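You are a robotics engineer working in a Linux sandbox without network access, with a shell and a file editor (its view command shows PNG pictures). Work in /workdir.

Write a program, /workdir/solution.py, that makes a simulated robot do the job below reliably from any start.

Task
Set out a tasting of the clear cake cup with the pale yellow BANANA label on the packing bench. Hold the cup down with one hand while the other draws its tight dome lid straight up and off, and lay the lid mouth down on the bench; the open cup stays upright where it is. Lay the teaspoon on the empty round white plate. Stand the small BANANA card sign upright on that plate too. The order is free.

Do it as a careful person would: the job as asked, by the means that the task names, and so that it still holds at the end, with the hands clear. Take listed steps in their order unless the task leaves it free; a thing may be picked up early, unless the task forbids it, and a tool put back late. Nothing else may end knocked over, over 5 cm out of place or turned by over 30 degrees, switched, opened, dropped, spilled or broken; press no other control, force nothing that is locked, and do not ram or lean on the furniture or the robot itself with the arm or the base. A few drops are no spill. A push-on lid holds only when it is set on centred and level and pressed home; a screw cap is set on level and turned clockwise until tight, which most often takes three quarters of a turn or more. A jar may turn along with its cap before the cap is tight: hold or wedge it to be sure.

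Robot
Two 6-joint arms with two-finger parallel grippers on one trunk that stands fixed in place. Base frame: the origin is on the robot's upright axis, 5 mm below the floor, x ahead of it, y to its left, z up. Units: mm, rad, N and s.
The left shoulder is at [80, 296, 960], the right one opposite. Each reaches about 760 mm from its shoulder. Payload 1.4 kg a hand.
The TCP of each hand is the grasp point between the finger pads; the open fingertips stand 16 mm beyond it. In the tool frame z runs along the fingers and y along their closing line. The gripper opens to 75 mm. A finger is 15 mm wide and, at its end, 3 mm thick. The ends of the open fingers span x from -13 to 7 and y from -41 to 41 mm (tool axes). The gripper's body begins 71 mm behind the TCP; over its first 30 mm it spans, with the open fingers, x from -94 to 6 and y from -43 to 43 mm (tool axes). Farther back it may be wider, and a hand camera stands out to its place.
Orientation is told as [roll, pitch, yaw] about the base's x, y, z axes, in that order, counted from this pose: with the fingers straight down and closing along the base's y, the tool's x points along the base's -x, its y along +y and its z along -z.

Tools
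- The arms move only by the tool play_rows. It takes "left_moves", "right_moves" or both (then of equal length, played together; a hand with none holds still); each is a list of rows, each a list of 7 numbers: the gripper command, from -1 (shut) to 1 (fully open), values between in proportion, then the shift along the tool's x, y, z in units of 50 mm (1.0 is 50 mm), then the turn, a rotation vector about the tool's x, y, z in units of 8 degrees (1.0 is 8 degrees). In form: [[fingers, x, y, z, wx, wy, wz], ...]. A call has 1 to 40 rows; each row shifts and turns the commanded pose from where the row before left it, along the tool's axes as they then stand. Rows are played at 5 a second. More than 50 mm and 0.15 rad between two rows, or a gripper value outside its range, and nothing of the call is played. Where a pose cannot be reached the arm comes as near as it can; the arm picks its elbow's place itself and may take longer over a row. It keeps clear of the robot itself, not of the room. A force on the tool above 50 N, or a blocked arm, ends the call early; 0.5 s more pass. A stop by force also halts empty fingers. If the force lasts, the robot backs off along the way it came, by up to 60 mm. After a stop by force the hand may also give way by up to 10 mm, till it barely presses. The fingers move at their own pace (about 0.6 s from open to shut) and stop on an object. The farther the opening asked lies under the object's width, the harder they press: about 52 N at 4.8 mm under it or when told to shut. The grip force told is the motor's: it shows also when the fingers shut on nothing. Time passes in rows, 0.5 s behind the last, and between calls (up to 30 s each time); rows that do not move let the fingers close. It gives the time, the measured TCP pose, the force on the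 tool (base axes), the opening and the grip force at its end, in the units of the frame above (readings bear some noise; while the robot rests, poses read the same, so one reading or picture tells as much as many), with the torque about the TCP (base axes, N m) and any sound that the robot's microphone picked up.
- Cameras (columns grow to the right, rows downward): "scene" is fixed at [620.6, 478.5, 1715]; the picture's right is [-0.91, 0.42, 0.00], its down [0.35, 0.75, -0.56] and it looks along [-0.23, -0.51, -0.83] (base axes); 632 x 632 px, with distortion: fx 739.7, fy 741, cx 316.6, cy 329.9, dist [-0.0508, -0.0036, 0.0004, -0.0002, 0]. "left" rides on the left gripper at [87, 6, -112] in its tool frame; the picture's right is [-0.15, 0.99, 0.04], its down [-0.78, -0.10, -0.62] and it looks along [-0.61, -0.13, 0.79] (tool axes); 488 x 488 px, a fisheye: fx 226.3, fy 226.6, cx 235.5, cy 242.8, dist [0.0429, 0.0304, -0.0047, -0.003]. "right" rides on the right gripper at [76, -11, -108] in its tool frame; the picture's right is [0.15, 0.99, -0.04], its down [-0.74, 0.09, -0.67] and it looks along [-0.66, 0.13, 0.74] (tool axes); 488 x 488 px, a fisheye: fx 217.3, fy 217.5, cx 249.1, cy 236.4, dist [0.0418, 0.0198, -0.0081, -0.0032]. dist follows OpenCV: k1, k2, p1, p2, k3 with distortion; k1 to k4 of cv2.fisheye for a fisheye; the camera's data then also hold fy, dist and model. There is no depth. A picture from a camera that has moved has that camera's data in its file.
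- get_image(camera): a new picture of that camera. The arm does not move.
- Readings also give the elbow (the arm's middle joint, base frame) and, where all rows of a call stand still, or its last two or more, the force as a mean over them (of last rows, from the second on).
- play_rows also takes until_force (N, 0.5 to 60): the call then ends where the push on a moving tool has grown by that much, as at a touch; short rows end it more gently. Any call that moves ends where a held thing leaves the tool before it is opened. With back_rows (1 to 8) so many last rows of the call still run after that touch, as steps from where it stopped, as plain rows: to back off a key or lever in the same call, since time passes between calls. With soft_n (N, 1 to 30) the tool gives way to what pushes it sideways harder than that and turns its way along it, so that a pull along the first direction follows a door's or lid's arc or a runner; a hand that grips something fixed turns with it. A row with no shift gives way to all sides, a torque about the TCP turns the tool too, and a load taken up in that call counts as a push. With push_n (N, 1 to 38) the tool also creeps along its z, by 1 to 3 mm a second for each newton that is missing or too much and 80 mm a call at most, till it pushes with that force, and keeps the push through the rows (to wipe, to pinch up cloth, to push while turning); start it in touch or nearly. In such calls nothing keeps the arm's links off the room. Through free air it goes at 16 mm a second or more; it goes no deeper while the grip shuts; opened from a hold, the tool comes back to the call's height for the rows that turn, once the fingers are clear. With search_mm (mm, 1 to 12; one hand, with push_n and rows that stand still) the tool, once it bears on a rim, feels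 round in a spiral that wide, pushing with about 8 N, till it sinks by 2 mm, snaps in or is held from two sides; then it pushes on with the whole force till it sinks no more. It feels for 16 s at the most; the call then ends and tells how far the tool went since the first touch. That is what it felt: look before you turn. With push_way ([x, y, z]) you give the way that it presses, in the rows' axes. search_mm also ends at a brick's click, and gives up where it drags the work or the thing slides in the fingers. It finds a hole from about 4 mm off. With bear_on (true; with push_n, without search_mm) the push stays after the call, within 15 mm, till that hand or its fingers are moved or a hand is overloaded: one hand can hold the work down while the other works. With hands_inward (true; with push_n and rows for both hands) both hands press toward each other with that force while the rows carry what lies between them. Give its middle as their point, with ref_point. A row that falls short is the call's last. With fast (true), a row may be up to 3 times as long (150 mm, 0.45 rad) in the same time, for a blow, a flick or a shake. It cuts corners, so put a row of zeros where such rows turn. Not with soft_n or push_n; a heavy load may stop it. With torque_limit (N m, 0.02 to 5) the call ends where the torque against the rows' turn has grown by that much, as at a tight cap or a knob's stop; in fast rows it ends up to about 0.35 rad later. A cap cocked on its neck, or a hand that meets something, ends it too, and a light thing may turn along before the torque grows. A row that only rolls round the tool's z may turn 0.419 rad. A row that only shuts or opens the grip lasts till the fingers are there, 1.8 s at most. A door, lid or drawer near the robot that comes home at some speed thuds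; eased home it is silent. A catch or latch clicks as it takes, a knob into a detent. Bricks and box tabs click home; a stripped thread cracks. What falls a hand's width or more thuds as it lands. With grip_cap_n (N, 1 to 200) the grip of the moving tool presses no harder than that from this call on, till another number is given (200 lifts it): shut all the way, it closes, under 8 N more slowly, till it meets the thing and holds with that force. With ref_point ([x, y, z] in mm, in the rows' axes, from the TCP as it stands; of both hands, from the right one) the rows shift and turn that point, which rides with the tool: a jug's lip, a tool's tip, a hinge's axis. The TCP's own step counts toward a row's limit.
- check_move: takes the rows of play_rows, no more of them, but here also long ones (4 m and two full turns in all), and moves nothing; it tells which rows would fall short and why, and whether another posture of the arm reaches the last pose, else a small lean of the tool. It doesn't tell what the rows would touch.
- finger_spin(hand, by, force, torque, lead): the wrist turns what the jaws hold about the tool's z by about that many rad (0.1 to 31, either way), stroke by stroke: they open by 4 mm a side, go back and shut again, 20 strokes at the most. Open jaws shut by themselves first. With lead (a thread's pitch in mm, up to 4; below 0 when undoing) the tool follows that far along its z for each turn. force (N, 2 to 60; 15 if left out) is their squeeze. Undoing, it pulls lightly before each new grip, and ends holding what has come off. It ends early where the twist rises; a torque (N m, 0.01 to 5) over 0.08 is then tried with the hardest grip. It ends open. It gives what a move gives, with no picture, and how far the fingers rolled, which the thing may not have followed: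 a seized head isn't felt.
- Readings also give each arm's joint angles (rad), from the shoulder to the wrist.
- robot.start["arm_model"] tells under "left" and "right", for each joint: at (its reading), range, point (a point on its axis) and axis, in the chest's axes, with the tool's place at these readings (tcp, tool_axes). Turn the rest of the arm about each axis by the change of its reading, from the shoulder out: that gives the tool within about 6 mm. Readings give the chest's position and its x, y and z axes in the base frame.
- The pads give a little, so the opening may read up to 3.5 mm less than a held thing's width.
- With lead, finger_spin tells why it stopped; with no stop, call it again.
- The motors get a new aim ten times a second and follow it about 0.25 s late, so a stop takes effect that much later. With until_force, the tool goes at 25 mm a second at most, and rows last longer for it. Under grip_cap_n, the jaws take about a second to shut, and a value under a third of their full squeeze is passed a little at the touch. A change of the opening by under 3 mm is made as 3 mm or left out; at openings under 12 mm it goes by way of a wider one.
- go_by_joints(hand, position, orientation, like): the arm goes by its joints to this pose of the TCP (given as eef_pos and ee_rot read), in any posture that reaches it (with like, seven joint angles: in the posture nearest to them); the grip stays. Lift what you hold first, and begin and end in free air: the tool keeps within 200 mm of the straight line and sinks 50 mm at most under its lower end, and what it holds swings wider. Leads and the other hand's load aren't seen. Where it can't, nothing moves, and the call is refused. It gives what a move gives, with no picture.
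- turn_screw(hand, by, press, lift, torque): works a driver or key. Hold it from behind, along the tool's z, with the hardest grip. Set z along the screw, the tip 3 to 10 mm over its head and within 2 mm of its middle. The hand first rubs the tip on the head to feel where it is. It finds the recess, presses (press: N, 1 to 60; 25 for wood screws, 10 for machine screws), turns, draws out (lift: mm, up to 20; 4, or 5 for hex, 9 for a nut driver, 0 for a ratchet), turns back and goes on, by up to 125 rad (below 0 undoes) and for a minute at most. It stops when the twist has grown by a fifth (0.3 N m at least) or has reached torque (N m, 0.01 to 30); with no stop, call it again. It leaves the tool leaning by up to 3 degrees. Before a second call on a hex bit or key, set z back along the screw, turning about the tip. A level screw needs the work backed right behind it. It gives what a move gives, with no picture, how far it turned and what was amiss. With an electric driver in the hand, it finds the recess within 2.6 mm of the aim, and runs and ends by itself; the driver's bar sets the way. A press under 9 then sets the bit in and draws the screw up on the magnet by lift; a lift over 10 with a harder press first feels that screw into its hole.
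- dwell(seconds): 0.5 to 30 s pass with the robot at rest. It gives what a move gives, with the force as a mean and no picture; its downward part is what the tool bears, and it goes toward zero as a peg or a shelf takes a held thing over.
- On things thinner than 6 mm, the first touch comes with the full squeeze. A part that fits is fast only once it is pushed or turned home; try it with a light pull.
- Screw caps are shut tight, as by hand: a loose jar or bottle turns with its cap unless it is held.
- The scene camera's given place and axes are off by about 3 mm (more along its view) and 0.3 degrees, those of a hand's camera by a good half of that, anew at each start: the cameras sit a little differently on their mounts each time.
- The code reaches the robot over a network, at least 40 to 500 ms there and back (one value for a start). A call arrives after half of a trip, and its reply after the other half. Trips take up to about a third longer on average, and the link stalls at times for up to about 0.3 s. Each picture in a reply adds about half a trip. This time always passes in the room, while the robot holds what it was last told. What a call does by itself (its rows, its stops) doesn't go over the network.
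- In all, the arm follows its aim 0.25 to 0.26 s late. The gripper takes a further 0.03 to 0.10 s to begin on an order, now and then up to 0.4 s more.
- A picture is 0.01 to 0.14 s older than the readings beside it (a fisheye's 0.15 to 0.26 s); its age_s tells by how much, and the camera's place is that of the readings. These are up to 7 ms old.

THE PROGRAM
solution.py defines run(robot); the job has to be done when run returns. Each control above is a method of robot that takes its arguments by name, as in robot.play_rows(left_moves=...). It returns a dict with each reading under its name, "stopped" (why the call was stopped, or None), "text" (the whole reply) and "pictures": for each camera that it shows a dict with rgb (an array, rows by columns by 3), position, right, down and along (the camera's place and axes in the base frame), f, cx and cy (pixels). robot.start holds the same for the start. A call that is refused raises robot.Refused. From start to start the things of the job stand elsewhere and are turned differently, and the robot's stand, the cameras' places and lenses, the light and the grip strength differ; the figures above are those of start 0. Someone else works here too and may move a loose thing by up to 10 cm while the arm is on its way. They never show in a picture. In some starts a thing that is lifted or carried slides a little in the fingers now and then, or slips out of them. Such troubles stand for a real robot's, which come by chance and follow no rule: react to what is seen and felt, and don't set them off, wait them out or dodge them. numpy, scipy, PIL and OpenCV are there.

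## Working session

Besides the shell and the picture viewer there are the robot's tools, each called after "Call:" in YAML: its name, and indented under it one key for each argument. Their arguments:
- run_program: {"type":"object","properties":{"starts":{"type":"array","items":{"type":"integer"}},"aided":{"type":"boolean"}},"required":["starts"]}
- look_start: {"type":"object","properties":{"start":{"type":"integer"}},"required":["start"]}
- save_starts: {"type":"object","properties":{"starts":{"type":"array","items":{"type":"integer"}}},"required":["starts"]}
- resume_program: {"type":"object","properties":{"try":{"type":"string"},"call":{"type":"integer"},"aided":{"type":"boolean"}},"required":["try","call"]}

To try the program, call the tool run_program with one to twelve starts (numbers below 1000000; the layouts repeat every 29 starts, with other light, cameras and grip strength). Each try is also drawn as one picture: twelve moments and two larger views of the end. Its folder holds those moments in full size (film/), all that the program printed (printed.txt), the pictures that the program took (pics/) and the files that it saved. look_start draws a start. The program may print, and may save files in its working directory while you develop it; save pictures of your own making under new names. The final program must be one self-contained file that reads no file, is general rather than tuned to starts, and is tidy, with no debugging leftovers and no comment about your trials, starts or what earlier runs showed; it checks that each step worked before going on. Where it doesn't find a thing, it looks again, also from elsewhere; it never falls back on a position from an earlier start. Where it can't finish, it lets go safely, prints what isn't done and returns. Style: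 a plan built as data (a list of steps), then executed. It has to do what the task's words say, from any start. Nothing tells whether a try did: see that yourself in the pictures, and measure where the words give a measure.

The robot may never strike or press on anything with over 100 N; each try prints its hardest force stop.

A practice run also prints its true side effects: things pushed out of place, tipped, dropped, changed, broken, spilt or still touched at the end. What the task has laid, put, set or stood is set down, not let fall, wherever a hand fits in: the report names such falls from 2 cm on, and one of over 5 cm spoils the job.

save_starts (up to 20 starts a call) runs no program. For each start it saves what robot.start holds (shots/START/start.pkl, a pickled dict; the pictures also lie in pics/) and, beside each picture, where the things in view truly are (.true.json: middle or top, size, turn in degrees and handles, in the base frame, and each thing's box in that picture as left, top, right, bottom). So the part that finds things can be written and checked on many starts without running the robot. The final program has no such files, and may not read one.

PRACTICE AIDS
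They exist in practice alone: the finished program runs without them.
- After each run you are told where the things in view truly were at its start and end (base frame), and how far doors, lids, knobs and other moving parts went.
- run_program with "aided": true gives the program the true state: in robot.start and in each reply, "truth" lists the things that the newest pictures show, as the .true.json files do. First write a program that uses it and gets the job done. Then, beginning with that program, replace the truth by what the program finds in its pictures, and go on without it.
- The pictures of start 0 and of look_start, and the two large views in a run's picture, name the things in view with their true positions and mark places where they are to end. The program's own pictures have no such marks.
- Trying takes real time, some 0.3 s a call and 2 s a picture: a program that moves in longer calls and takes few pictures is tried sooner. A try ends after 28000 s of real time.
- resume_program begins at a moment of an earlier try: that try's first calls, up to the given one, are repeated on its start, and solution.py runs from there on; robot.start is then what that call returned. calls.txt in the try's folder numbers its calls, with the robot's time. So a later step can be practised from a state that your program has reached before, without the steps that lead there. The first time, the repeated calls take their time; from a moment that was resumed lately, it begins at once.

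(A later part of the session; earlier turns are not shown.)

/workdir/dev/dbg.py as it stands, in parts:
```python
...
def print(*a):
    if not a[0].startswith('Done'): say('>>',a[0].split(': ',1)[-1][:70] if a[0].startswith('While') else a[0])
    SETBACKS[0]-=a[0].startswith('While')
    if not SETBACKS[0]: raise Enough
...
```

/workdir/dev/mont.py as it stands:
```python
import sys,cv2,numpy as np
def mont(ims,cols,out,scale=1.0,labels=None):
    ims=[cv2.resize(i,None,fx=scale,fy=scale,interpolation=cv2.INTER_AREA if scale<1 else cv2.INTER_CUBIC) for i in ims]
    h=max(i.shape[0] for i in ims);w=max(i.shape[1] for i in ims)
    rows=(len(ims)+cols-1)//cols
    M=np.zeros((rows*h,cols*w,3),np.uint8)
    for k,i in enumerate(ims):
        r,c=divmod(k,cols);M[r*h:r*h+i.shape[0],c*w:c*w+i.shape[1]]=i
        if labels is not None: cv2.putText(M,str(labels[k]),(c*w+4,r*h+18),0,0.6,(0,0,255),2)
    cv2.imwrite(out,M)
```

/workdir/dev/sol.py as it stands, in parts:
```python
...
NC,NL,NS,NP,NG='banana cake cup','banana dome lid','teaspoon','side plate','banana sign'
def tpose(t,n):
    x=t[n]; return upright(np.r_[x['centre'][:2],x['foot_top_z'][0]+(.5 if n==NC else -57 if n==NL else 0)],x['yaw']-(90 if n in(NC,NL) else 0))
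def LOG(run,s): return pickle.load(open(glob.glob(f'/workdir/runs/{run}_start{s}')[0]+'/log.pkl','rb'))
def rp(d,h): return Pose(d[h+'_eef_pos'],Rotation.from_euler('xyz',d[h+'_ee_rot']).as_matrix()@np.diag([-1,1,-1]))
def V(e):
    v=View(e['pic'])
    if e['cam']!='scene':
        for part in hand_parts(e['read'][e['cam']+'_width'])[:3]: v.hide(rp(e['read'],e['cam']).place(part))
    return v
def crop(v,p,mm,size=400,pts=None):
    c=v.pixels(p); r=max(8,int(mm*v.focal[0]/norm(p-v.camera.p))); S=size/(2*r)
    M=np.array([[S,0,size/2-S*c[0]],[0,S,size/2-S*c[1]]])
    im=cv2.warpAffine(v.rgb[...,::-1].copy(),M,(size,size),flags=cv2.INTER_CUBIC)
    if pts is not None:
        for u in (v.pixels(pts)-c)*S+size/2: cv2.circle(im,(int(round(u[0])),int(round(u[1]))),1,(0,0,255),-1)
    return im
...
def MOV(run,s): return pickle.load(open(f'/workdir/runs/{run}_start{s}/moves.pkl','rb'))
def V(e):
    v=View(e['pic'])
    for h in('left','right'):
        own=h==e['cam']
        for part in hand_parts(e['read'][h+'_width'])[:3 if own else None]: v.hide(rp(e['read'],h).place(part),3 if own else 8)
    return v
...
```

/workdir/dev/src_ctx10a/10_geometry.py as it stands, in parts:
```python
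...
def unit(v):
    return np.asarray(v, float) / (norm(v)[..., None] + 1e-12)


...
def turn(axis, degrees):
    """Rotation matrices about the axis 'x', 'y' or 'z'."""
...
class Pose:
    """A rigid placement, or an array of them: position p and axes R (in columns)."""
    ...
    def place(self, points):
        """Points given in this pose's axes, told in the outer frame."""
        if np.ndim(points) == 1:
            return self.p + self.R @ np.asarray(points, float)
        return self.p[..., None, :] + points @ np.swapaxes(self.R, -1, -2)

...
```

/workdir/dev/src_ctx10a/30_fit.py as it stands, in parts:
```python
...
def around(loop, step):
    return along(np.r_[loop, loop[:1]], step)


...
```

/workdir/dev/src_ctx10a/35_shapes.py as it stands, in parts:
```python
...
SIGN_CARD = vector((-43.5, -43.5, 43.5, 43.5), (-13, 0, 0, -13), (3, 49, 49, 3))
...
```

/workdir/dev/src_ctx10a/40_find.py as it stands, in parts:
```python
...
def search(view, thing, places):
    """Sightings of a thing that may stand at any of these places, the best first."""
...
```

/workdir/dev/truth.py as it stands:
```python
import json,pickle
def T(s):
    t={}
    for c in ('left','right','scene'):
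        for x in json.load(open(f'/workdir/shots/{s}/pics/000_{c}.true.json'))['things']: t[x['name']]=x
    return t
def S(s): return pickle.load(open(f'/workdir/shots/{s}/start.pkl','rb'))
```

```bash
cd /workdir && cat src/70_transfer* src/75_handle* src/90_plan*; cat runs/057_start130/dbg.txt | tail -20; ls runs/057_start130/pics | tail -8
```

```text
# ---------------------------------------------------------------- planning the spoon's and the sign's way to the plate

PAD = np.array([-3.0, 0.0, 8.0])
HAND_CAMERA = np.array([82.0, 0.0, -110.0])
THINNEST = 1.2

# A thing is pinched at one of its `points`, the likeliest first, in the plane through its x axis that leans by `lean`;
# the fingers may meet that plane up to `play` degrees aslant. It is set down with a `gentle` squeeze, at one of the
# `offsets` from the plate's middle, and the fingers then open by `parting`.
Handling = namedtuple('Handling', 'points lean play opening gentle offsets parting')
HANDLING = {SPOON: Handling(vector((-5, 12, -25, -42), 0, 10), 0, 20, 34, 6, (39,), 13),
            SIGN: Handling(vector((0, -20, 20), -4, 35), SIGN_LEAN, 36, 48, 20, (12, 18, 24, 30), 22)}
Transfer = namedtuple('Transfer', 'cost arm grasp held spot')


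def short_of(poses, mm):
    """The poses from which the hand comes down to these, halfway between straight down and along its fingers."""
    return poses.shifted(mm * unit(UP - poses.R[..., 2]))


def vantage(thing, grasps):
    """From where the hand looks before it grasps. The sign shows poorly edge-on, so it is viewed from its front."""
    stations = short_of(grasps, 65)
    lacking = np.maximum(85 - (stations.place(HAND_CAMERA) - SIGN_CARD.mean(0)) @ SIGN_FRONT, 0) * (thing is SIGN)
    return stations.shifted(lacking[..., None] * SIGN_FRONT)


def strain(arm, poses):
    """A cost that grows as the joints near their limits, and is infinite out of reach."""
    spare = slack(arm.side, poses)
    return np.where(spare > 0, np.maximum(22 - spare, 0) ** 2 / 12, np.inf)


def awkwardness(bench, arm, poses, opening, ignored):
    """The cost of working at each pose: strain there and on the way in, crowding, and nearness to the top."""
    cost = strain(arm, poses) + 0.3 * strain(arm, short_of(poses, 60))
    reached = np.isfinite(cost)
    headroom = poses[reached].place(np.concatenate(hand_parts(opening)[2:]))[..., 2].min(-1) - bench.level
    headroom -= PLATE_HEIGHT * (PLATE in ignored)
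    cost[reached] += bench.crowding(poses[reached].place(hand_points(opening)), ignored)
    cost[reached] += np.where(headroom > 6, np.maximum(30 - headroom, 0), np.inf)
    return cost


def grasps_of(thing, skews=(0,), slants=(0,)):
    """Hand poses on a thing, with costs: a row for each way of holding it, a column for each way of meeting it."""
    how = HANDLING[thing]
    point, side, down = combinations(np.arange(len(how.points)), (0, 180), np.arange(30, 151, 5))
    skew, slant = combinations(skews, slants)
    aligned = Pose(R=turn('z', side) @ pointing(0, down)) @ Pose(-PAD)
    met = Pose(how.points[point, None], turn('z', skew) @ turn('x', slant * how.play - how.lean))
    holding = (down - 90) ** 2 / 80 + norm(how.points[point] - how.points[0]) ** 2 / 25
    return met @ aligned[:, None], holding[:, None] + skew ** 2 / 20 + 70 * slant ** 2


def plan_transfer(arms, bench, thing):
    """The easiest way to take a thing to the plate, or else to a spot from which the rest of the way is easy."""
    opening, (held, _) = HANDLING[thing].opening, grasps_of(thing)
    grasps, grasp_costs = grasps_of(thing, np.arange(-50, 51, 10), np.linspace(-1, 1, 9))
    lookouts = bench.poses[thing] @ vantage(thing, grasps)
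    grasp_costs += bench.crowding(lookouts.place(hand_points(opening)[::2]), [thing]) / 2
    taking = {arm: awkwardness(bench, arm, bench.poses[thing] @ grasps, opening, [thing]) + grasp_costs
              + np.maximum(-slack(arm.side, lookouts), 0) for arm in arms}

    def easiest(spots, leaving):
        costs = {arm: taking[arm].min(1) + leaving[arm].min(1) for arm in arms}
        arm = min(arms, key=lambda arm: costs[arm].min())
        k = np.argmin(costs[arm])
        grasp, spot = grasps[k, np.argmin(taking[arm][k])], spots[np.argmin(leaving[arm][k])]
        return Transfer(costs[arm][k], arm, grasp, held[k, 0], spot)

    spots, costs = spots_on_plate(bench, thing)
    serving = {arm: awkwardness(bench, arm, spots @ held, opening, [thing, PLATE]) + costs for arm in arms}
    direct = easiest(spots, serving)
    spots, costs = spots_on_the_way(bench, thing)
    if direct.cost < 150 or not len(costs):
        return direct
    regrasps, regrasp_costs = grasps_of(thing, (-40, -20, 0, 20, 40))
    onward = [(awkwardness(bench, arm, spots[:, None, None] @ regrasps, opening, [thing]) + regrasp_costs).min(2)
              + serving[arm].min(1) for arm in arms]
    costs += np.min(onward, (0, 2)) + 30
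    relayed = easiest(spots, {arm: awkwardness(bench, arm, spots @ held, opening, [thing]) + costs for arm in arms})
    return min(direct, relayed, key=lambda plan: plan.cost)


def ground_plan(thing):
    return around(thing.solid, 6)[0] * (1, 1, 0)


def spots_on_plate(bench, thing):
    """Poses beside the plate's middle, with a cost for nearing its rim or what is already on it.

    Lying crosswise costs too, as the hands could hardly set the other thing alongside.
    """
    yaw, side, offset = combinations(np.arange(0, 360, 10), (72, 90, 108, 252, 270, 288), HANDLING[thing].offsets)
    middle = bench.poses[PLATE].p
    spots = upright(middle + offset[:, None] * heading(yaw + side), yaw)
    extent = norm(spots.place(ground_plan(thing)) - middle).max(-1)
    costs = (extent - extent.min()) ** 2 / 3 + 40 * heading(yaw)[:, 1] ** 2
    for other in bench.poses.keys() & HANDLING.keys() - {thing}:
        gaps = spots.place(ground_plan(thing))[:, :, None] - bench.poses[other].place(ground_plan(other))
        costs += np.maximum(24 - norm(gaps[..., :2]).min((1, 2)), 0) ** 2 / 3
    return spots.raised(PLATE_FLOOR), costs - costs.min()


def bare_places(bench, thing, radius):
    """Places on the top for a thing of this radius, with a cost for want of room."""
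    room = cv2.distanceTransform(bench.bare.astype(np.uint8), cv2.DIST_L2, 5)[::3, ::3] * CELL
    places, room = bench.places[::3, ::3][room > radius], room[room > radius]
    nearby = places[:, None] + lathe((radius + 15, 0), (radius / 2, 0))[::4]
    return places, np.maximum(radius + 40 - room, 0) ** 2 / 10 + bench.crowding(nearby, [thing])


def spots_on_the_way(bench, thing):
    """Poses on the top, near both arms, at which a thing can be left to be taken anew."""
    places, costs = bare_places(bench, thing, 40)
    distances = np.sum([norm(places - shoulder) for shoulder in SHOULDER.values()], 0)
    place, yaw = combinations(np.argsort(costs + distances)[:75:3], np.arange(0, 360, 20))
    spots = upright(places[place], yaw)
    return spots, bench.crowding(spots.place(1.2 * ground_plan(thing)), [thing])


# ---------------------------------------------------------------- taking and setting down

def track(view, thing, pose):
    """Where a thing that is expected at about this pose shows in a view; None if it doesn't."""
    best, sight = thing.fit(view, pose, 6), pose.p - view.camera.p
    if best.quality < thing.least_quality + 0.1:
        across = unit(np.cross(sight, UP))
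        for x, y, _ in 0.09 * heading(np.arange(0, 360, 60)):
            nearby = pose.shifted(x * across * norm(sight) + y * np.cross(sight, across))
            best = max(best, thing.fit(view, nearby, 6), key=lambda seen: seen.quality)
    return best.pose if best.quality > thing.least_quality and thing.colours(view, best.pose) > 0.3 else None


def close_in(arm, thing, pose, stations, within=2.5):
    """Takes the hand through poses told in the thing's axes, steering by its camera. Returns the pose as seen."""
    for station in stations:
        arm.reach(pose @ station, within)
        pose = track(arm.view(), thing, pose)
        if pose is None:
            raise Setback(f'the {thing.name} is not where it was')
    return pose


def take(bench, thing, plan):
    arm, pose = plan.arm, bench.poses.pop(thing)
    arm.opening = HANDLING[thing].opening
    arm.travel(pose @ vantage(thing, plan.grasp), bench.high_road)
    pose = close_in(arm, thing, pose, [vantage(thing, plan.grasp)])
    if thing is SPOON:
        pose = close_in(arm, thing, pose, [short_of(plan.grasp, 35)])
        arm.reach(pose @ plan.grasp.raised(10))
        arm.touch_down(pose @ plan.grasp)
    else:
        arm.reach(pose @ short_of(plan.grasp, 45), within=4)
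        arm.reach(pose @ plan.grasp, within=2.5)
    arm.grip(0)
    if arm.width < THINNEST:
        raise Setback(f'the fingers missed the {thing.name}')
    arm.carry(thing, plan.held)
    arm.budge(55 * UP, 8)


def release(arm, parting=22):
    arm.load = NO_LOAD
    arm.grip(min(arm.width + parting, FULL_OPENING))
    arm.follow([arm.command.raised(20), short_of(arm.command, 55).raised(20)], 10)


def set_down(bench, thing, plan):
    arm, plate = plan.arm, bench.poses[PLATE]
    final = plate.inverse() @ plan.spot @ plan.held
    arm.travel(plate @ final.raised(45), bench.high_road if thing is SPOON else bench.low_road, pace=20)
    if bench.over_plate(plan.spot.p):
        plate = close_in(arm, PLATE, plate, [final.raised(45), final.raised(25)])
    arm.grip(0, HANDLING[thing].gentle)
    arm.reach(plate @ final.raised(14))
    arm.touch_down(plate @ final)
    bench.poses[thing] = plan.spot
    release(arm, HANDLING[thing].parting)


def put_on_plate(thing, body, bench):
    plan = plan_transfer(body.arms, bench, thing)
    if np.isinf(plan.cost):
        raise Setback(f'no hand can take the {thing.name}')
    take(bench, thing, plan)
    set_down(bench, thing, plan)


def let_go(body, bench):
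    """Puts back what a hand still carries, and takes both hands up and away."""
    for arm in reversed(body.arms):
        with suppress(Setback):
            if len(arm.load):
                arm.travel(arm.loaded_at.raised(30), bench.low_road, pace=20)
                arm.reach(arm.loaded_at.raised(15))
                arm.touch_down(arm.loaded_at)
        with suppress(Setback):
            if arm.pose.p[2] < bench.level + CLUTTER_HEIGHT + 30:
                release(arm)


# ---------------------------------------------------------------- the plan

Step = namedtuple('Step', 'text things attempts action is_done')


def is_on_plate(thing, radius, bench):
    """Whether all of a thing is within this radius of the plate's middle."""
    if thing not in bench.poses:
        return False
    return norm((bench.poses[thing].place(thing.solid) - bench.poses[PLATE].p)[:, :2]).max() < radius


def is_open(bench):
    return bench.lid_is_off


def lid_is_laid(bench):
    return LID in bench.poses


PLAN = [
    Step('lay the teaspoon on the plate', {SPOON}, 6,
         partial(put_on_plate, SPOON), partial(is_on_plate, SPOON, PLATE_RADIUS + 15)),
    Step('draw the lid off the banana cake cup', {CUP, OPEN_CUP}, 4, open_cup, is_open),
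    Step('lay the lid mouth down on the bench', {OPEN_CUP}, 2, move_lid, lid_is_laid),
    Step('stand the sign on the plate', {SIGN}, 6,
         partial(put_on_plate, SIGN), partial(is_on_plate, SIGN, PLATE_FLAT_RADIUS)),
]


def carry_out(step, body, bench):
    """Acts and looks in turn, till the step shows as done."""
    if not step.things & bench.certain and not step.is_done(bench):
        survey(body, bench, step.things)
    for attempt in range(step.attempts):
        if step.is_done(bench):
            return
        if not step.things & bench.poses.keys():
            print(f'Cannot {step.text}: it is not to be seen from any lookout.')
            return
        try:
            step.action(body, bench)
            survey(body, bench, step.things)
        except Setback as setback:
            print(f'While trying to {step.text}: {setback}.')
            let_go(body, bench)
            survey(body, bench, step.things, first=attempt % len(LOOKOUTS))


def run(robot):
    body, bench = Body(robot), Bench()
    for arm in body.arms:
        arm.follow([arm.command.raised(max(bench.level + CLUTTER_HEIGHT - arm.pose.p[2], 0))], 35)
    for step in PLAN:
        carry_out(step, body, bench)
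    for step in PLAN:
        print(f'{"Done" if step.is_done(bench) else "NOT done"}: {step.text}.')
survey 11 plate -1,-2 z1; cup -2,-7 y1; spoon 1,-2 y0; sign -7,5 y0
take 11 teaspoon left cost 37 dn 55 spot [590.  56. 913.] 180.0
  w 4.8
  release 45 5.2 teaspoon [589  57 921] y-180 t3
survey 56 plate -1,-2 z1; cup -4,-8 y0; spoon -1,0 y-2; sign -5,2 y0
nudge 60 cup [626 349 931] y-108 t0
open 82 right cost 78 s23 t3 hold 57/4 pinch dn 20 cup [608 334 931] y-106 t0
   end 10.0 7.0/0 ] 0.0 54.2 pop 122
  after cup [617 323 931] y-108 t0
  lay 127 [596. 474. 847.] -27.0 54.2
survey 157 plate -1,-2 z1; cup -2,0; lid -2,-1; spoon -5,0 y0; sign -5,2 y0
take 157 sign right cost 31 dn 50 spot [592.   5. 913.] -170.0
  w 2.1
  release 181 2.3 sign [615  13 937] y-169 t3
     sign 0.14
survey 201 plate -2,-3 z1; cup -1,-5; lid -3,-2; spoon -4,-2 y1; sign 2,2 y2
END cup [617 323 931] y-108 t0 | lid [589 477 921] y-99 t0 | teaspoon [592  53 918] y-178 t13 | sign [615  16 936] y-170 t7 | plate [592  20 913] y95 t0
219_right.json
219_right.png
224_scene.json
224_scene.png
226_left.json
226_left.png
229_right.json
229_right.png
```

```bash
cd /workdir && cat dev/tr.py dev/tl.py dev/mv.py; python3 dev/tl.py 057 130 NG; ls runs/057_start130/pics/*.png | tail -12; sed -n 195,224p runs/057_start130/calls.txt | cut -c1-150
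```

```text
# montage of tracked pictures: tr.py "[(run,start,n0,n1)]" [failed only]
exec(open('/workdir/dev/sol.py').read())
TH={t.name:t for t in (CUP,OPEN_CUP,LID,PLATE,SPOON,SIGN)}
ims=[];lab=[]
for run,s,a,b in eval(sys.argv[1]):
    for e in LOG(run,s):
        if a<=e['n']<=b and e['cam']!='scene' and e['tag']!='survey':
            v=V(e); im=v.rgb[...,::-1].copy(); im[v.unhidden==0]//=2
            for name,exp,got in e.get('tracks',[]):
                for P,c in((exp,(255,0,0)),(got,(0,0,255))):
                    if P is not None:
                        for u in v.pixels(epts(v,TH[name].shape,Pose(*P))): cv2.circle(im,tuple(np.int32(u.round()).tolist()),1,c,-1)
            ims.append(im); lab.append('%d:%d'%(s,e['n']))
mont(ims,int(sys.argv[2]) if len(sys.argv)>2 else 3,'/workdir/dev/z.png',float(sys.argv[3]) if len(sys.argv)>3 else 0.85,lab)
exec(open('/workdir/dev/sol.py').read())
N=eval(sys.argv[3]); last=None
for e in LOG(sys.argv[1],int(sys.argv[2])):
    x=e['truth'].get(N)
    if x is None: continue
    c=np.r_[x['centre'],x['yaw'],x['tilt']]
    if last is None or np.abs(c-last).max()>2.5: print(e['n'],e['tag'],e['cam'],np.int32(c)); last=c
exec(open('/workdir/dev/sol.py').read())
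run,s,a,b=sys.argv[1],*map(int,sys.argv[2:5]); H=sys.argv[5:] or ['left','right']
for n,k,r in MOV(run,s):
    if a<=n<=b:
        o=[str(n)]
        for h in H:
            m=k.get(h+'_moves'); P=rp(r,h)
            d=(P.R@np.sum(np.array(m)[:,1:4],0)*50).round().astype(int) if m else '-'
            o.append(f"{h[0]} {len(m) if m else 0} {d} {P.p.round().astype(int)} w{r[h+'_width']} F{np.int32(r[h+'_wrist_force'])}")
        print(*o,'STOP' if r['stopped'] else '',r.get('heard') or '')
5 survey scene [ 554 -268  928 -118    0]
168 set_down right [ 607    4  981 -170    4]
170 set_down right [ 613   12  959 -170    3]
181 set_down right [ 615   13  937 -169    3]
186 survey scene [ 615   16  936 -170    7]
runs/057_start130/pics/178_left.png
runs/057_start130/pics/181_right.png
runs/057_start130/pics/186_right.png
runs/057_start130/pics/195_right.png
runs/057_start130/pics/197_right.png
runs/057_start130/pics/208_right.png
runs/057_start130/pics/214_scene.png
runs/057_start130/pics/216_left.png
runs/057_start130/pics/219_right.png
runs/057_start130/pics/224_scene.png
runs/057_start130/pics/226_left.png
runs/057_start130/pics/229_right.png
195 328.3 s get_image
196 330.5 s play_rows
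197 330.8 s get_image
198 333.1 s play_rows
199 335.4 s play_rows
200 335.7 s get_image
201 338.1 s play_rows
```

```bash
cd /workdir && python3 dev/tr.py "[('057',130,157,183)]" 4 0.8; python3 dev/mv.py 057 130 157 183 right
```

```text
157 r 3 [-66 -64  48] [ 383 -330 1128] w74.3 F[4 0 4]  
158 r 6 [  94  102 -104] [ 493 -275 1018] w48.3 F[-1  0  1]  
159 r 1 [ 3  3 -3] [ 497 -272 1014] w48.3 F[-4  0 -2]  
161 r 5 [ 30 -19 -22] [ 526 -287  991] w48.3 F[-5  1 -1]  
162 r 5 [  9   5 -45] [ 538 -283  950] w48.3 F[0 0 2]  
163 r 1 [-3  1 -3] [ 535 -283  945] w48.3 F[0 0 2]  
164 r 2 [0 0 0] [ 535 -283  944] w2.1 F[0 0 1]  
165 r 7 [-1  0 55] [ 535 -283  997] w2.1 F[-8  1 -4]  
166 r 16 [138 230  47] [ 583    4 1000] w2.1 F[-1  0  1]  
167 r 1 [ 1  2 -2] [583   5 998] w2.1 F[-4 -2 -1]  
169 r 3 [  6   7 -21] [588  14 977] w2.1 F[5 2 3]  
171 r 2 [0 0 0] [589  14 972] w2.3 F[1 0 0]  
172 r 1 [-1  0 -5] [588  14 969] w2.3 F[3 2 1]  
173 r 1 [ 0  0 -2] [587  13 968] w2.3 F[ 0 -1  0]  
174 r 1 [ 0  0 -2] [587  14 968] w2.3 F[0 0 1]  
175 r 1 [ 0  0 -2] [587  14 967] w2.3 F[2 0 1]  
176 r 2 [ 0  0 -4] [587  13 961] w2.3 F[6 3 2]  
177 r 2 [ 0  0 -4] [588  14 958] w2.3 F[-5 -3  0]  
178 r 2 [ 0  0 -4] [588  14 954] w2.3 F[-12  -6  -3]  
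179 r 2 [ 0  0 -4] [590  14 954] w2.3 F[6 3 3]  
180 r 2 [-1 -1 -4] [590  14 954] w2.3 F[10  4  4]  
182 r 2 [0 0 0] [588  13 945] w24.4 F[-1  0  0]  
183 r 8 [-19  -9  72] [ 569    2 1004] w24.4 F[-5 -3 -4]  
```

View /workdir/dev/z.png

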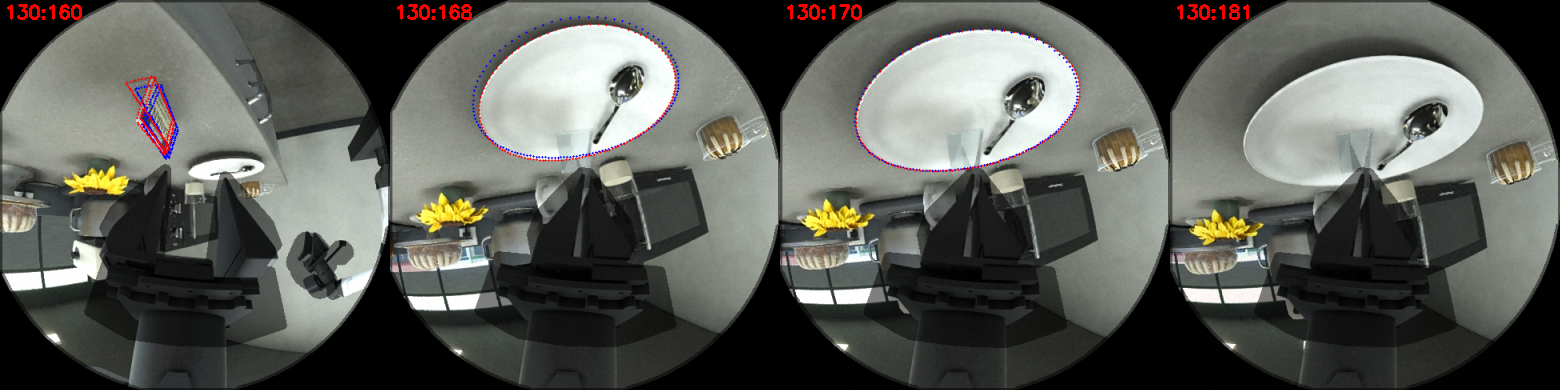

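```bash
cd /workdir && cat > dev/q3.py <<'EOF'
exec(open('/workdir/dev/sol.py').read())
import re
J=[(m[1],int(m[2])) for d in sorted(glob.glob('/workdir/runs/05[1237]_start*')) if os.path.exists(d+'/log.pkl') for m in [re.search(r'(\d+)_start(\d+)$',d)] if m] if (os:=__import__('os')) else 0
ims=[];lab=[]
for run,s in J:
    for e in LOG(run,s):
        for name,exp,got in e.get('tracks',[]):
            if name=='sign' and got is not None:
                v=V(e); P=Pose(*got)
                ims.append(crop(v,P.place(SIGN_CARD.mean(0)),70,220,P.place(around(SIGN_CARD,6)[0]))); lab.append('%d:%d'%(s,e['n']))
mont(ims,7,'/workdir/dev/z.png',1,lab)
EOF
python3 dev/q3.py; for d in runs/05[1237]_start*; do echo -n "${d#runs/} "; grep END $d/dbg.txt | sed 's/.*| sign/sign/'; done
```

```text
051_start118 sign [510 -50 922] y21 t0 | plate [490 -32 901] y14 t0
051_start119 sign [513 -75 939] y-177 t0 | plate [512 -54 919] y93 t0
051_start122 sign [ 556 -141  937] y-180 t0 | plate [ 550 -162  916] y91 t0
051_start132 sign [648 -53 935] y168 t0 | plate [630 -79 914] y0 t0
051_start138 sign [ 471 -186  937] y14 t0 | plate [ 471 -171  916] y97 t0
051_start140 sign [ 562 -145  926] y-170 t0 | plate [ 559 -133  904] y-18 t0
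051_start23 sign [504 -89 930] y-171 t0 | plate [494 -75 909] y121 t0
051_start7 sign [ 481 -170  941] y-177 t0 | plate [ 460 -163  920] y89 t0
052_start106 sign [572 -67 936] y-167 t0 | plate [562 -91 914] y86 t0
052_start120 sign [547 -74 940] y13 t0 | plate [543 -49 920] y102 t0
052_start121 sign [ 496 -126  932] y-3 t0 | plate [ 484 -140  911] y91 t0
052_start123 sign [ 460 -170  941] y-179 t0 | plate [ 461 -154  920] y89 t0
052_start124 sign [445 -52 939] y179 t0 | plate [448 -29 918] y9 t0
052_start125 sign [558 -86 930] y172 t0 | plate [550 -62 909] y75 t0
052_start23 052_start7 sign [ 481 -164  941] y-177 t0 | plate [ 463 -158  920] y88 t0
053_start126 sign [ 538 -318  926] y-108 t0 | plate [ 501 -147  911] y-44 t0
053_start127 sign [ 477 -254  932] y180 t0 | plate [ 475 -241  912] y-102 t0
053_start128 sign [443 -80 934] y179 t0 | plate [443 -65 912] y60 t0
053_start129 sign [ 471 -118  928] y180 t0 | plate [473 -97 906] y-9 t0
053_start130 sign [605   8 935] y-179 t0 | plate [591  19 913] y95 t0
053_start131 sign [ 541 -123  940] y-19 t0 | plate [ 546 -100  920] y101 t0
053_start133 053_start134 sign [517 -70 939] y162 t0 | plate [533 -59 919] y77 t0
053_start136 sign [495 -57 928] y5 t0 | plate [474 -42 907] y101 t0
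053_start137 sign [ 514 -194  940] y3 t0 | plate [ 507 -168  918] y-86 t0
057_start130 sign [615  16 936] y-170 t7 | plate [592  20 913] y95 t0
057_start133 sign [ 497 -107  933] y14 t0 | plate [491 -82 913] y5 t0
057_start139 sign [497 -88 930] y-168 t0 | plate [492 -76 909] y121 t0
057_start141 sign [589 -87 935] y3 t0 | plate [ 578 -101  913] y174 t0
057_start142 sign [ 531 -108  934] y167 t0 | plate [533 -88 913] y-170 t0
057_start143 sign [ 515 -172  935] y-8 t0 | plate [ 504 -177  914] y85 t0
057_start144 057_start145 sign [535 -66 935] y19 t0 | plate [521 -50 915] y94 t0
057_start146 sign [548 -44 935] y178 t0 | plate [537 -34 915] y12 t0
057_start155 sign [ 525 -170  932] y179 t0 | plate [ 515 -150  911] y-45 t0
```

View /workdir/dev/z.png

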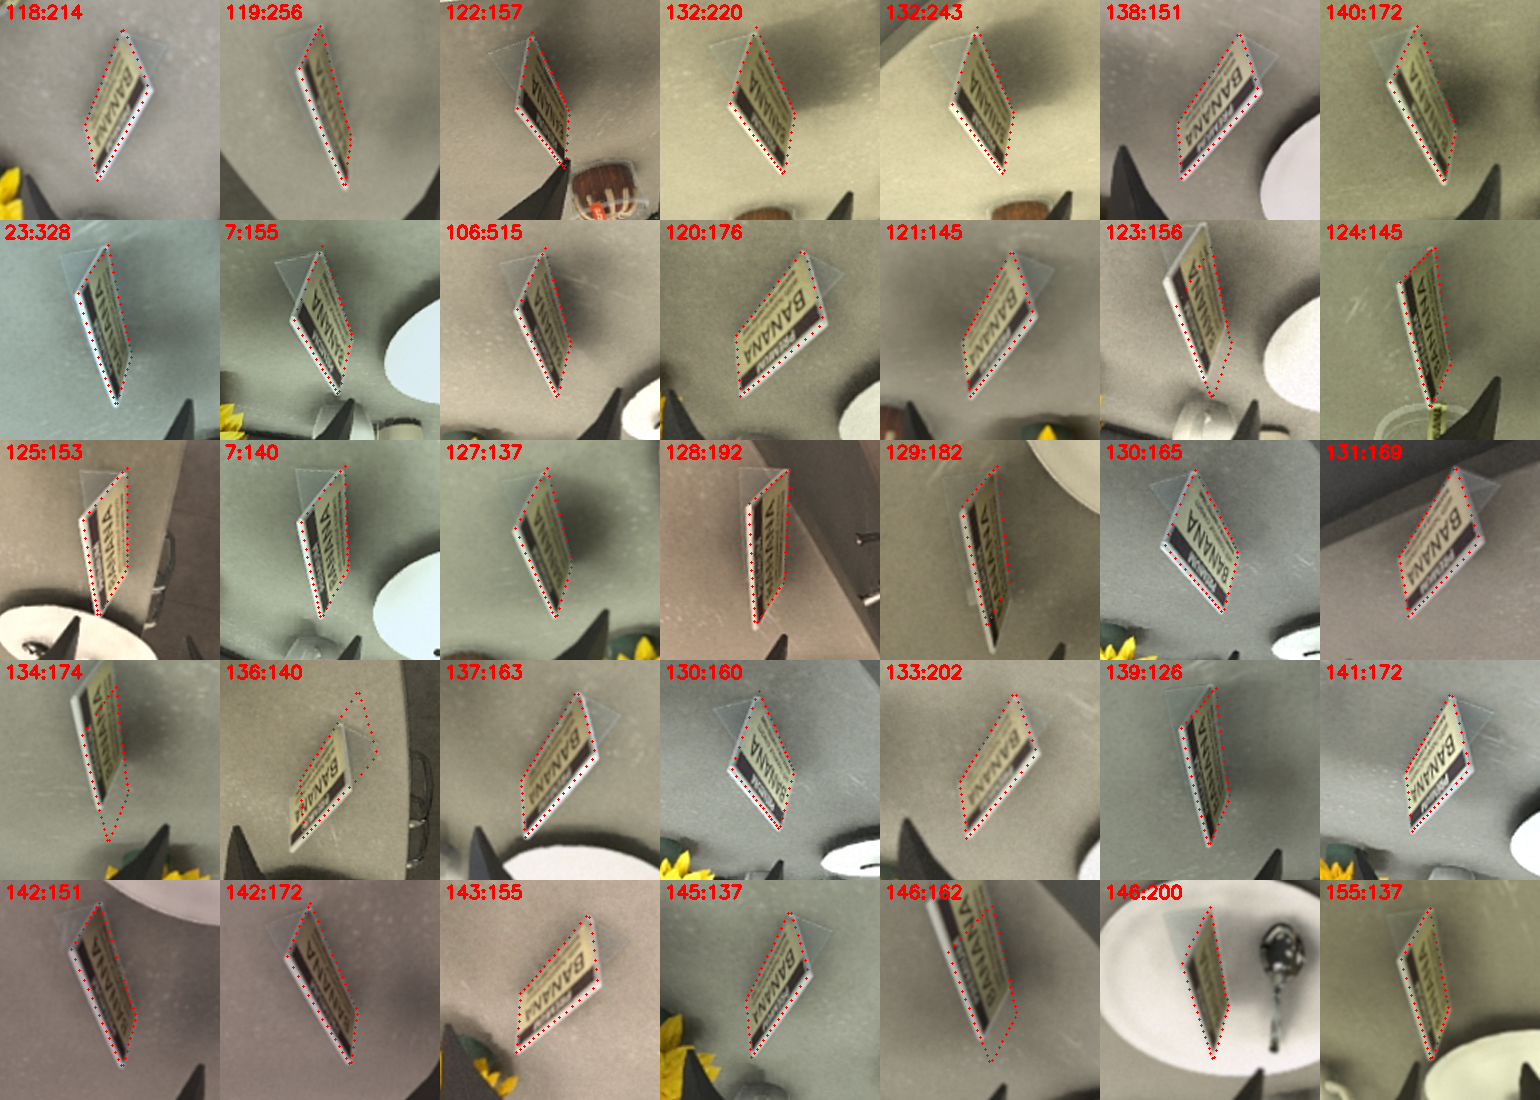

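```bash
cd /workdir && cat > dev/q4.py <<'EOF'
exec(open('/workdir/dev/sol.py').read())
L=LOG('057',130); ims=[];lab=[]
for e in L:
    if e['n']>=170:
        v=V(e); t=e['truth']
        if NG in t:
            ims.append(crop(v,np.array(t[NG]['centre']),80,380)); lab.append('%s %d'%(e['cam'],e['n'])); print(e['n'],t[NG], t[NP]['size'] if NP in t else '')
mont(ims,4,'/workdir/dev/z.png',1,lab)
EOF
python3 dev/q4.py
```

```text
170 {'name': 'banana sign', 'centre': [613.0, 12.0, 959.0], 'size': [91.0, 30.0, 51.0], 'yaw': -170.0, 'tilt': 3, 'foot_top_z': [931.0, 987.0]} [200.0, 197.0, 20.0]
181 {'name': 'banana sign', 'centre': [615.0, 13.0, 937.0], 'size': [91.0, 30.0, 51.0], 'yaw': -169.0, 'tilt': 3, 'foot_top_z': [909.0, 965.0]} [200.0, 197.0, 20.0]
186 {'name': 'banana sign', 'centre': [615.0, 16.0, 936.0], 'size': [91.0, 30.0, 51.0], 'yaw': -170.0, 'tilt': 7, 'foot_top_z': [909.0, 963.0]} [200.0, 197.0, 20.0]
188 {'name': 'banana sign', 'centre': [615.0, 16.0, 936.0], 'size': [91.0, 30.0, 51.0], 'yaw': -170.0, 'tilt': 7, 'foot_top_z': [909.0, 963.0]} [200.0, 197.0, 20.0]
191 {'name': 'banana sign', 'centre': [615.0, 16.0, 936.0], 'size': [91.0, 30.0, 51.0], 'yaw': -170.0, 'tilt': 7, 'foot_top_z': [909.0, 963.0]} [200.0, 197.0, 20.0]
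195 {'name': 'banana sign', 'centre': [615.0, 16.0, 936.0], 'size': [91.0, 30.0, 51.0], 'yaw': -170.0, 'tilt': 7, 'foot_top_z': [909.0, 963.0]} [200.0, 197.0, 20.0]
197 {'name': 'banana sign', 'centre': [615.0, 16.0, 936.0], 'size': [91.0, 30.0, 51.0], 'yaw': -170.0, 'tilt': 7, 'foot_top_z': [909.0, 963.0]} [200.0, 197.0, 20.0]
200 {'name': 'banana sign', 'centre': [615.0, 16.0, 936.0], 'size': [91.0, 30.0, 51.0], 'yaw': -170.0, 'tilt': 7, 'foot_top_z': [909.0, 963.0]} [200.0, 197.0, 20.0]
```

View /workdir/dev/z.png

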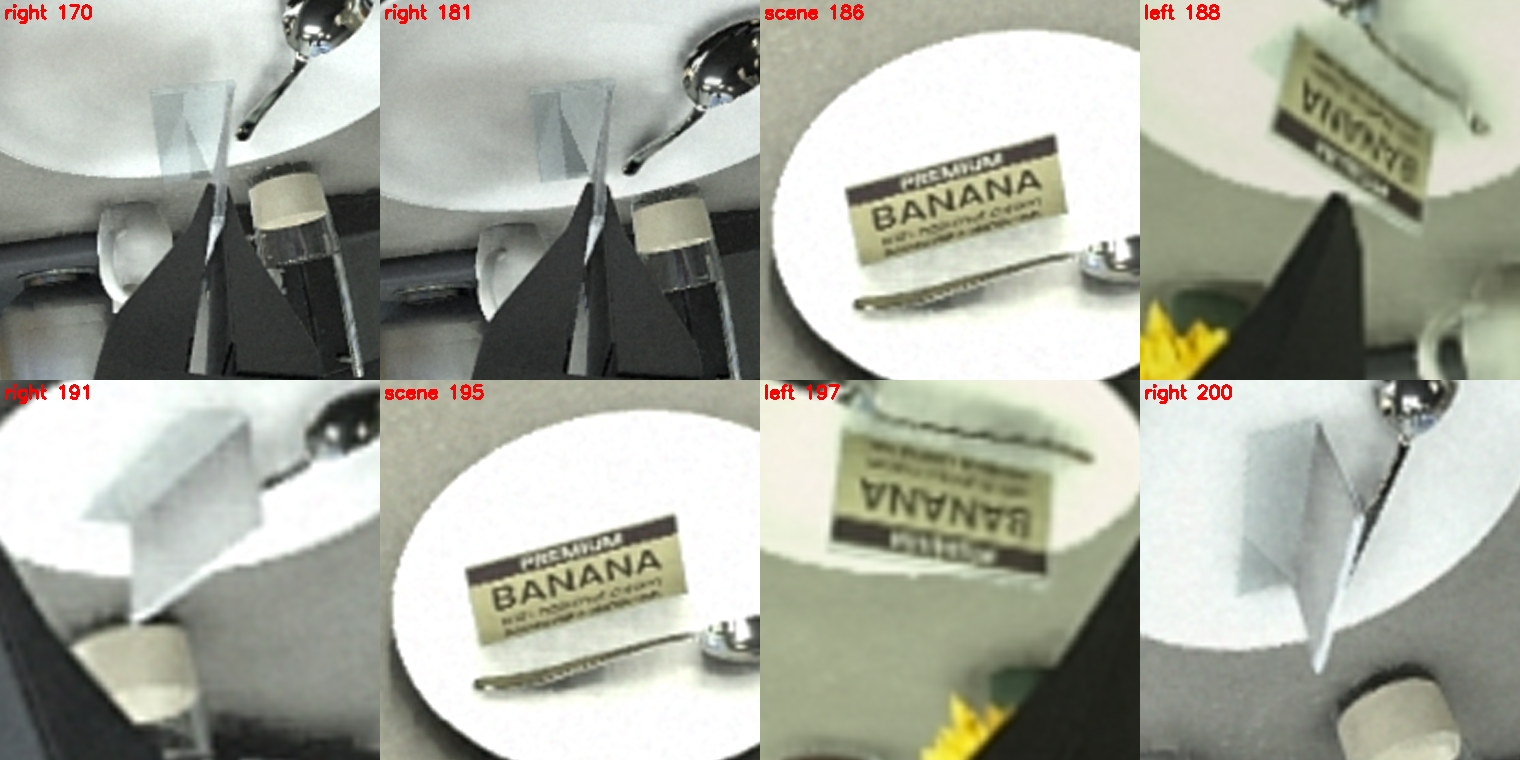

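```bash
cd /workdir && cat > dev/q5.py <<'EOF'
exec(open('/workdir/dev/sol.py').read())
import re,os
J=[(m[1],int(m[2])) for d in sorted(glob.glob('/workdir/runs/05[1237]_start*')) if os.path.exists(d+'/log.pkl') for m in [re.search(r'(\d+)_start(\d+)$',d)] if m]
for run,s in J:
    L=LOG(run,s); M=MOV(run,s); look=None; out=None
    for e in L:
        for name,exp,got in e.get('tracks',[]):
            h=e['cam']
            if name=='sign' and got is not None and NG in e['truth']:
                look=(e,Pose(*got))
            if name=='plate' and got is not None and look and NG in e['truth'] and NP in e['truth']:
                P=Pose(*got); t=e['truth']; H=rp(e['read'],h)
                # sign in hand, through the plate as seen
                T=tpose(t,NP); c=np.array(t[NG]['centre'])-T.p
                P0=Pose(P.p,P.R@turn('z',-P.yaw)); cs=P0.place(c)
                fw=unit((H.R[:,2]-H.R[:,0]*0.5)*(1,1,0))
                g=[r for n,k,r in M if n>look[0]['n'] and r[h+'_width']<6][0]; G=rp(g,h); fw2=unit((G.R[:,2]-G.R[:,0]*0.5)*(1,1,0))
                cg=look[1].place(np.array([0,0,25.]))
                out='%s %d %s dn %d ahead@grasp %5.1f dz %5.1f | ahead@plate %5.1f dz %5.1f | diff %5.1f  size %s %s'%(run,s,h[0],np.degrees(np.arcsin(-H.R[2,2])),(cg-G.p)@fw2,(cg-G.p)[2],(cs-H.p)@fw,(cs-H.p)[2],(cs-H.p)@fw-(cg-G.p)@fw2,t[NG]['size'][0],t[NP]['size'][0])
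    if out: print(out)
EOF
python3 dev/q5.py; cat src/50_arms*
```

```text
051 118 r dn 60 ahead@grasp   5.4 dz -12.9 | ahead@plate  16.4 dz -13.4 | diff  11.0  size 87.0 200.0
051 119 r dn 65 ahead@grasp   3.9 dz -15.3 | ahead@plate   3.6 dz  -5.6 | diff  -0.3  size 86.0 200.0
051 122 r dn 43 ahead@grasp   7.3 dz -13.2 | ahead@plate   9.9 dz -21.0 | diff   2.6  size 89.0 200.0
051 132 r dn 45 ahead@grasp   7.0 dz -16.5 | ahead@plate  19.9 dz -23.0 | diff  12.9  size 89.0 200.0
051 138 r dn 64 ahead@grasp   3.8 dz -16.5 | ahead@plate   3.0 dz -27.2 | diff  -0.8  size 88.0 200.0
051 140 r dn 57 ahead@grasp   3.3 dz -16.2 | ahead@plate   4.3 dz -19.6 | diff   1.0  size 91.0 200.0
051 23 r dn 64 ahead@grasp   5.4 dz -16.5 | ahead@plate   9.5 dz -16.6 | diff   4.1  size 89.0 200.0
051 7 r dn 51 ahead@grasp   6.7 dz -12.5 | ahead@plate  22.6 dz -18.9 | diff  16.0  size 91.0 200.0
052 106 r dn 55 ahead@grasp   5.0 dz -16.4 | ahead@plate  20.7 dz -23.2 | diff  15.7  size 92.0 200.0
052 120 r dn 50 ahead@grasp   5.9 dz -15.0 | ahead@plate   3.9 dz -13.9 | diff  -2.0  size 88.0 200.0
052 121 r dn 57 ahead@grasp   4.9 dz -16.3 | ahead@plate  16.1 dz -17.5 | diff  11.2  size 91.0 200.0
052 123 r dn 55 ahead@grasp   5.9 dz -14.3 | ahead@plate   0.4 dz -20.5 | diff  -5.5  size 91.0 200.0
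052 124 r dn 68 ahead@grasp   5.6 dz -17.2 | ahead@plate   2.6 dz -23.8 | diff  -3.0  size 90.0 200.0
052 125 r dn 56 ahead@grasp   7.0 dz -17.8 | ahead@plate  16.3 dz -22.4 | diff   9.3  size 89.0 200.0
052 7 r dn 56 ahead@grasp   6.5 dz -13.6 | ahead@plate  20.9 dz -19.5 | diff  14.4  size 91.0 200.0
053 127 r dn 54 ahead@grasp   5.0 dz -12.8 | ahead@plate   6.4 dz -17.9 | diff   1.4  size 87.0 200.0
053 128 r dn 69 ahead@grasp   2.9 dz -16.7 | ahead@plate   3.7 dz -10.4 | diff   0.8  size 90.0 200.0
053 129 r dn 69 ahead@grasp -11.1 dz -20.8 | ahead@plate   1.5 dz   5.0 | diff  12.6  size 92.0 200.0
053 130 r dn 47 ahead@grasp   6.1 dz -11.3 | ahead@plate  18.8 dz -13.8 | diff  12.7  size 91.0 200.0
053 131 r dn 48 ahead@grasp   6.4 dz -11.9 | ahead@plate  13.1 dz  -3.6 | diff   6.7  size 87.0 200.0
053 134 r dn 61 ahead@grasp   5.7 dz -13.1 | ahead@plate  -6.9 dz -24.0 | diff -12.5  size 87.0 200.0
053 136 r dn 57 ahead@grasp   5.9 dz -15.3 | ahead@plate  37.3 dz -17.1 | diff  31.5  size 90.0 200.0
053 137 r dn 57 ahead@grasp   5.9 dz -13.8 | ahead@plate  11.7 dz -21.4 | diff   5.7  size 92.0 200.0
057 130 r dn 46 ahead@grasp   7.7 dz -12.0 | ahead@plate  26.7 dz -15.6 | diff  19.0  size 91.0 200.0
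057 133 r dn 60 ahead@grasp   5.2 dz -13.7 | ahead@plate   5.9 dz -15.4 | diff   0.8  size 85.0 200.0
057 139 r dn 65 ahead@grasp   4.2 dz -17.9 | ahead@plate   4.1 dz -10.8 | diff  -0.0  size 89.0 200.0
057 141 r dn 46 ahead@grasp   5.9 dz -13.6 | ahead@plate  12.8 dz -12.9 | diff   6.9  size 90.0 200.0
057 142 r dn 65 ahead@grasp   3.9 dz -15.4 | ahead@plate   5.6 dz -21.3 | diff   1.7  size 88.0 200.0
057 143 r dn 56 ahead@grasp   3.4 dz -16.3 | ahead@plate  15.2 dz -23.1 | diff  11.7  size 91.0 200.0
057 145 r dn 55 ahead@grasp   3.5 dz -13.8 | ahead@plate  13.7 dz -17.6 | diff  10.2  size 88.0 200.0
057 146 r dn 54 ahead@grasp   7.4 dz -13.4 | ahead@plate   8.4 dz  -9.2 | diff   1.0  size 86.0 200.0
057 155 r dn 60 ahead@grasp   7.9 dz -11.6 | ahead@plate  11.8 dz -10.6 | diff   3.9  size 89.0 200.0


# ---------------------------------------------------------------- moving the arms

FULL_OPENING = 75.0
FULL_SQUEEZE = 200.0
ROWS_PER_CALL = 40
NO_LOAD = np.zeros((0, 3))


class Setback(Exception):
    """A step did not go as it should."""


class Slip(Setback):
    """What a hand held has left it."""


class Body:
    """The robot with its newest readings."""

    def __init__(self, robot):
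        self.robot = robot
        self.readings = robot.start
        self.sounds = ''
        self.left, self.right = self.arms = Arm(self, 'left'), Arm(self, 'right')

    def play(self, paths, **options):
        """Plays equally long lists of commanded poses, one for each arm that moves. Tells whether all were reached."""
        moves = {f'{arm.side}_moves': arm.rows(path) for arm, path in paths.items()}
        try:
            self.readings = self.robot.play_rows(**moves, **options)
        except self.robot.Refused as refusal:
            raise Setback(f'a move was refused: {refusal}') from refusal
        stopped, text = self.readings['stopped'], self.readings['text']
        self.sounds += str(self.readings.get('heard') or '')
        last_row = re.search(r'hand out of reach.*?row (\d+)', text)
        for arm in self.arms:
            *_, before, last = [arm.command] * 2 + paths.get(arm, [])[:last_row and int(last_row[1])]
            short = re.search(arm.side + r' hand out of reach.*?short by ([\d.]+) mm', text)
            lacking = min(float(short[1]) / (norm(last.p - before.p) + 0.1), 1) if short else 0
            arm.command = arm.pose if stopped else last.toward(before, lacking)
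            if stopped and 'left the tool' in stopped and f'({arm.side} hand)' in stopped:
                arm.load = NO_LOAD
        if stopped:
            raise (Slip if 'left the tool' in stopped else Setback)(f'a move was stopped: {stopped}')
        return not last_row

    def sweep(self, aims, rows):
        """Moves the arms' commanded poses together, in at least so many rows. Tells whether they got there."""
        aims = {arm: reachable(arm.side, aim) for arm, aim in aims.items()}
        rows = max(rows, 1 + int(np.max([np.divide(arm.command.gap(aim), (30, 6)) for arm, aim in aims.items()])))
        shares = np.arange(1, rows + 1) / rows
        return self.play({arm: [arm.command.toward(aim, share) for share in shares] for arm, aim in aims.items()})

    def view(self, camera):
        view = View(self.robot.get_image(camera=camera)['pictures'][camera])
        for arm in self.arms:
            own = arm.side == camera
            for part in hand_parts(arm.width)[:3 if own else None]:
                view.hide(arm.pose.place(part), 3 if own else 8)
        return view


class Arm:
    def __init__(self, body, side):
        self.body, self.side = body, side
        self.command = self.pose
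        self.opening = self.width
        self.load = NO_LOAD  # points on what it carries, in tool axes
        self.loaded_at = None

    def reading(self, name):
        return self.body.readings[f'{self.side}_{name}']

    @property
    def pose(self):
        axes = Rotation.from_euler('xyz', self.reading('ee_rot')).as_matrix() @ np.diag([-1, 1, -1])
        return Pose(self.reading('eef_pos'), axes)

    @property
    def width(self):
        return self.reading('width')

    def view(self):
        return self.body.view(self.side)

    def rows(self, path):
        fingers = float(np.clip(2 * self.opening / FULL_OPENING - 1, -1, 1))
        steps = [before.inverse() @ after for before, after in zip([self.command] + path, path)]
        return [[fingers, *(step.p / 50).tolist(), *(np.degrees(to_rotvec(step.R)) / 8).tolist()] for step in steps]

    def follow(self, way, pace):
        """Moves the commanded pose through the given ones, by at most `pace` mm a row."""
        way = [self.command] + [reachable(self.side, pose) for pose in way]
        gaps = np.array([a.gap(b) for a, b in zip(way, way[1:])])
        marks = np.r_[0, np.cumsum(np.maximum(gaps[:, 0] / pace, gaps[:, 1] / min(7.5, pace / 2)) + 1e-6)]
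        stops = np.interp(np.linspace(0, marks[-1], int(np.ceil(marks[-1])) + 1)[1:], marks, np.arange(len(way)))
        legs = np.minimum(stops.astype(int), len(way) - 2)
        path = [way[leg].toward(way[leg + 1], stop - leg) for leg, stop in zip(legs, stops)]
        for first in range(0, len(path), ROWS_PER_CALL):
            self.body.play({self: path[first:first + ROWS_PER_CALL]})

    def glide(self, target, pace=10.0):
        """Goes straight to a pose, allowing for the lag that the joints have now."""
        aim = Pose(self.command.p + target.p - self.pose.p, target.R @ self.pose.R.T @ self.command.R)
        self.follow([aim], pace)

    def reach(self, target, within=1.5, pace=10.0, nudges=8):
        """Goes to a pose and nudges the sticking joints till the readings show it there (mm and degrees)."""
        if slack(self.side, target) < -40:
            raise Setback(f'a place is beyond the {self.side} arm')
        if max(self.pose.gap(target)) > 8:
            self.glide(target, pace)
        per_degree = np.radians([1, 1, 1, *np.degrees([1, 1, 1])])[:, None]
        for _ in range(nudges):
            if max(self.pose.gap(target)) < within or norm(self.reading('wrist_force')) > 20:
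                break
            if norm(self.command.p - self.pose.p) > 45:
                self.follow([self.pose], pace)
                raise Setback(f'something is in the way of the {self.side} hand')
            joints = within_limits(joints_for(self.side, self.command))
            slopes = jacobian(self.side, joints) * per_degree
            miss = np.r_[target.p - self.pose.p, np.degrees(to_rotvec(target.R @ self.pose.R.T))]
            nudge = np.linalg.solve(slopes.T @ slopes + 0.25 * np.eye(6), slopes.T @ miss)
            self.follow([tool_pose(self.side, within_limits(joints + 0.85 * nudge))], pace)

    def travel(self, target, floor, pace=35.0):
        """Swings to a pose by the joints, raised at the shoulder so that hand and load pass above `floor(points)`."""
        ends = [within_limits(joints_for(self.side, pose)) for pose in (self.command, target)]
        joints = np.linspace(*ends, 25)
        lifts = np.arange(40.0)[:, None] * np.array([0, -1, 0, 0, 0, 0])
        points = tool_pose(self.side, joints[:, None] + lifts).place(np.r_[hand_points(self.width), self.load])
        needed = np.argmax(np.all(points[..., 2] >= floor(points), -1), 1)
        arch = np.minimum(np.maximum.accumulate(needed), np.maximum.accumulate(needed[::-1])[::-1])
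        joints = joints + lifts[arch]
        joints = np.r_[np.linspace(ends[0], joints[0], 6), joints, np.linspace(joints[-1], ends[1], 6)]
        self.follow([tool_pose(self.side, q) for q in joints], pace)

    def touch_down(self, target):
        """Lowers the hand toward a pose, and a little beyond if need be, till it stops sinking."""
        heights = [self.pose.p[2]]
        while len(heights) < 18 and heights[-1] > target.p[2] - 25:
            drift = np.clip(0.4 * (target.p - self.pose.p), -1, 1)
            self.follow([self.command.shifted((drift[0], drift[1], -3.5))], 3.5)
            heights.append(self.pose.p[2])
            slack_taken_up = heights[0] - heights[-1] > 4 or len(heights) > 7
            if slack_taken_up and len(heights) > 2 and heights[-3] - heights[-1] < 2:
                return

    def ease_off(self):
        """Raises the aim till the hand no longer bears down on what it holds."""
        height = self.pose.p[2]
        for _ in range(8):
            if self.pose.p[2] < height + 1.5:
                self.budge(4 * UP)

    def grip(self, opening, squeeze=FULL_SQUEEZE):
        self.opening = opening
        with suppress(Slip):
            self.body.play({self: [self.command] * 2}, grip_cap_n=squeeze)

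    def carry(self, thing, held):
        self.load, self.loaded_at = held.inverse().place(thing.solid[::1 + len(thing.solid) // 40]), self.pose

    def budge(self, shift, pace=5.0):
        self.follow([self.command.shifted(shift)], pace)
```

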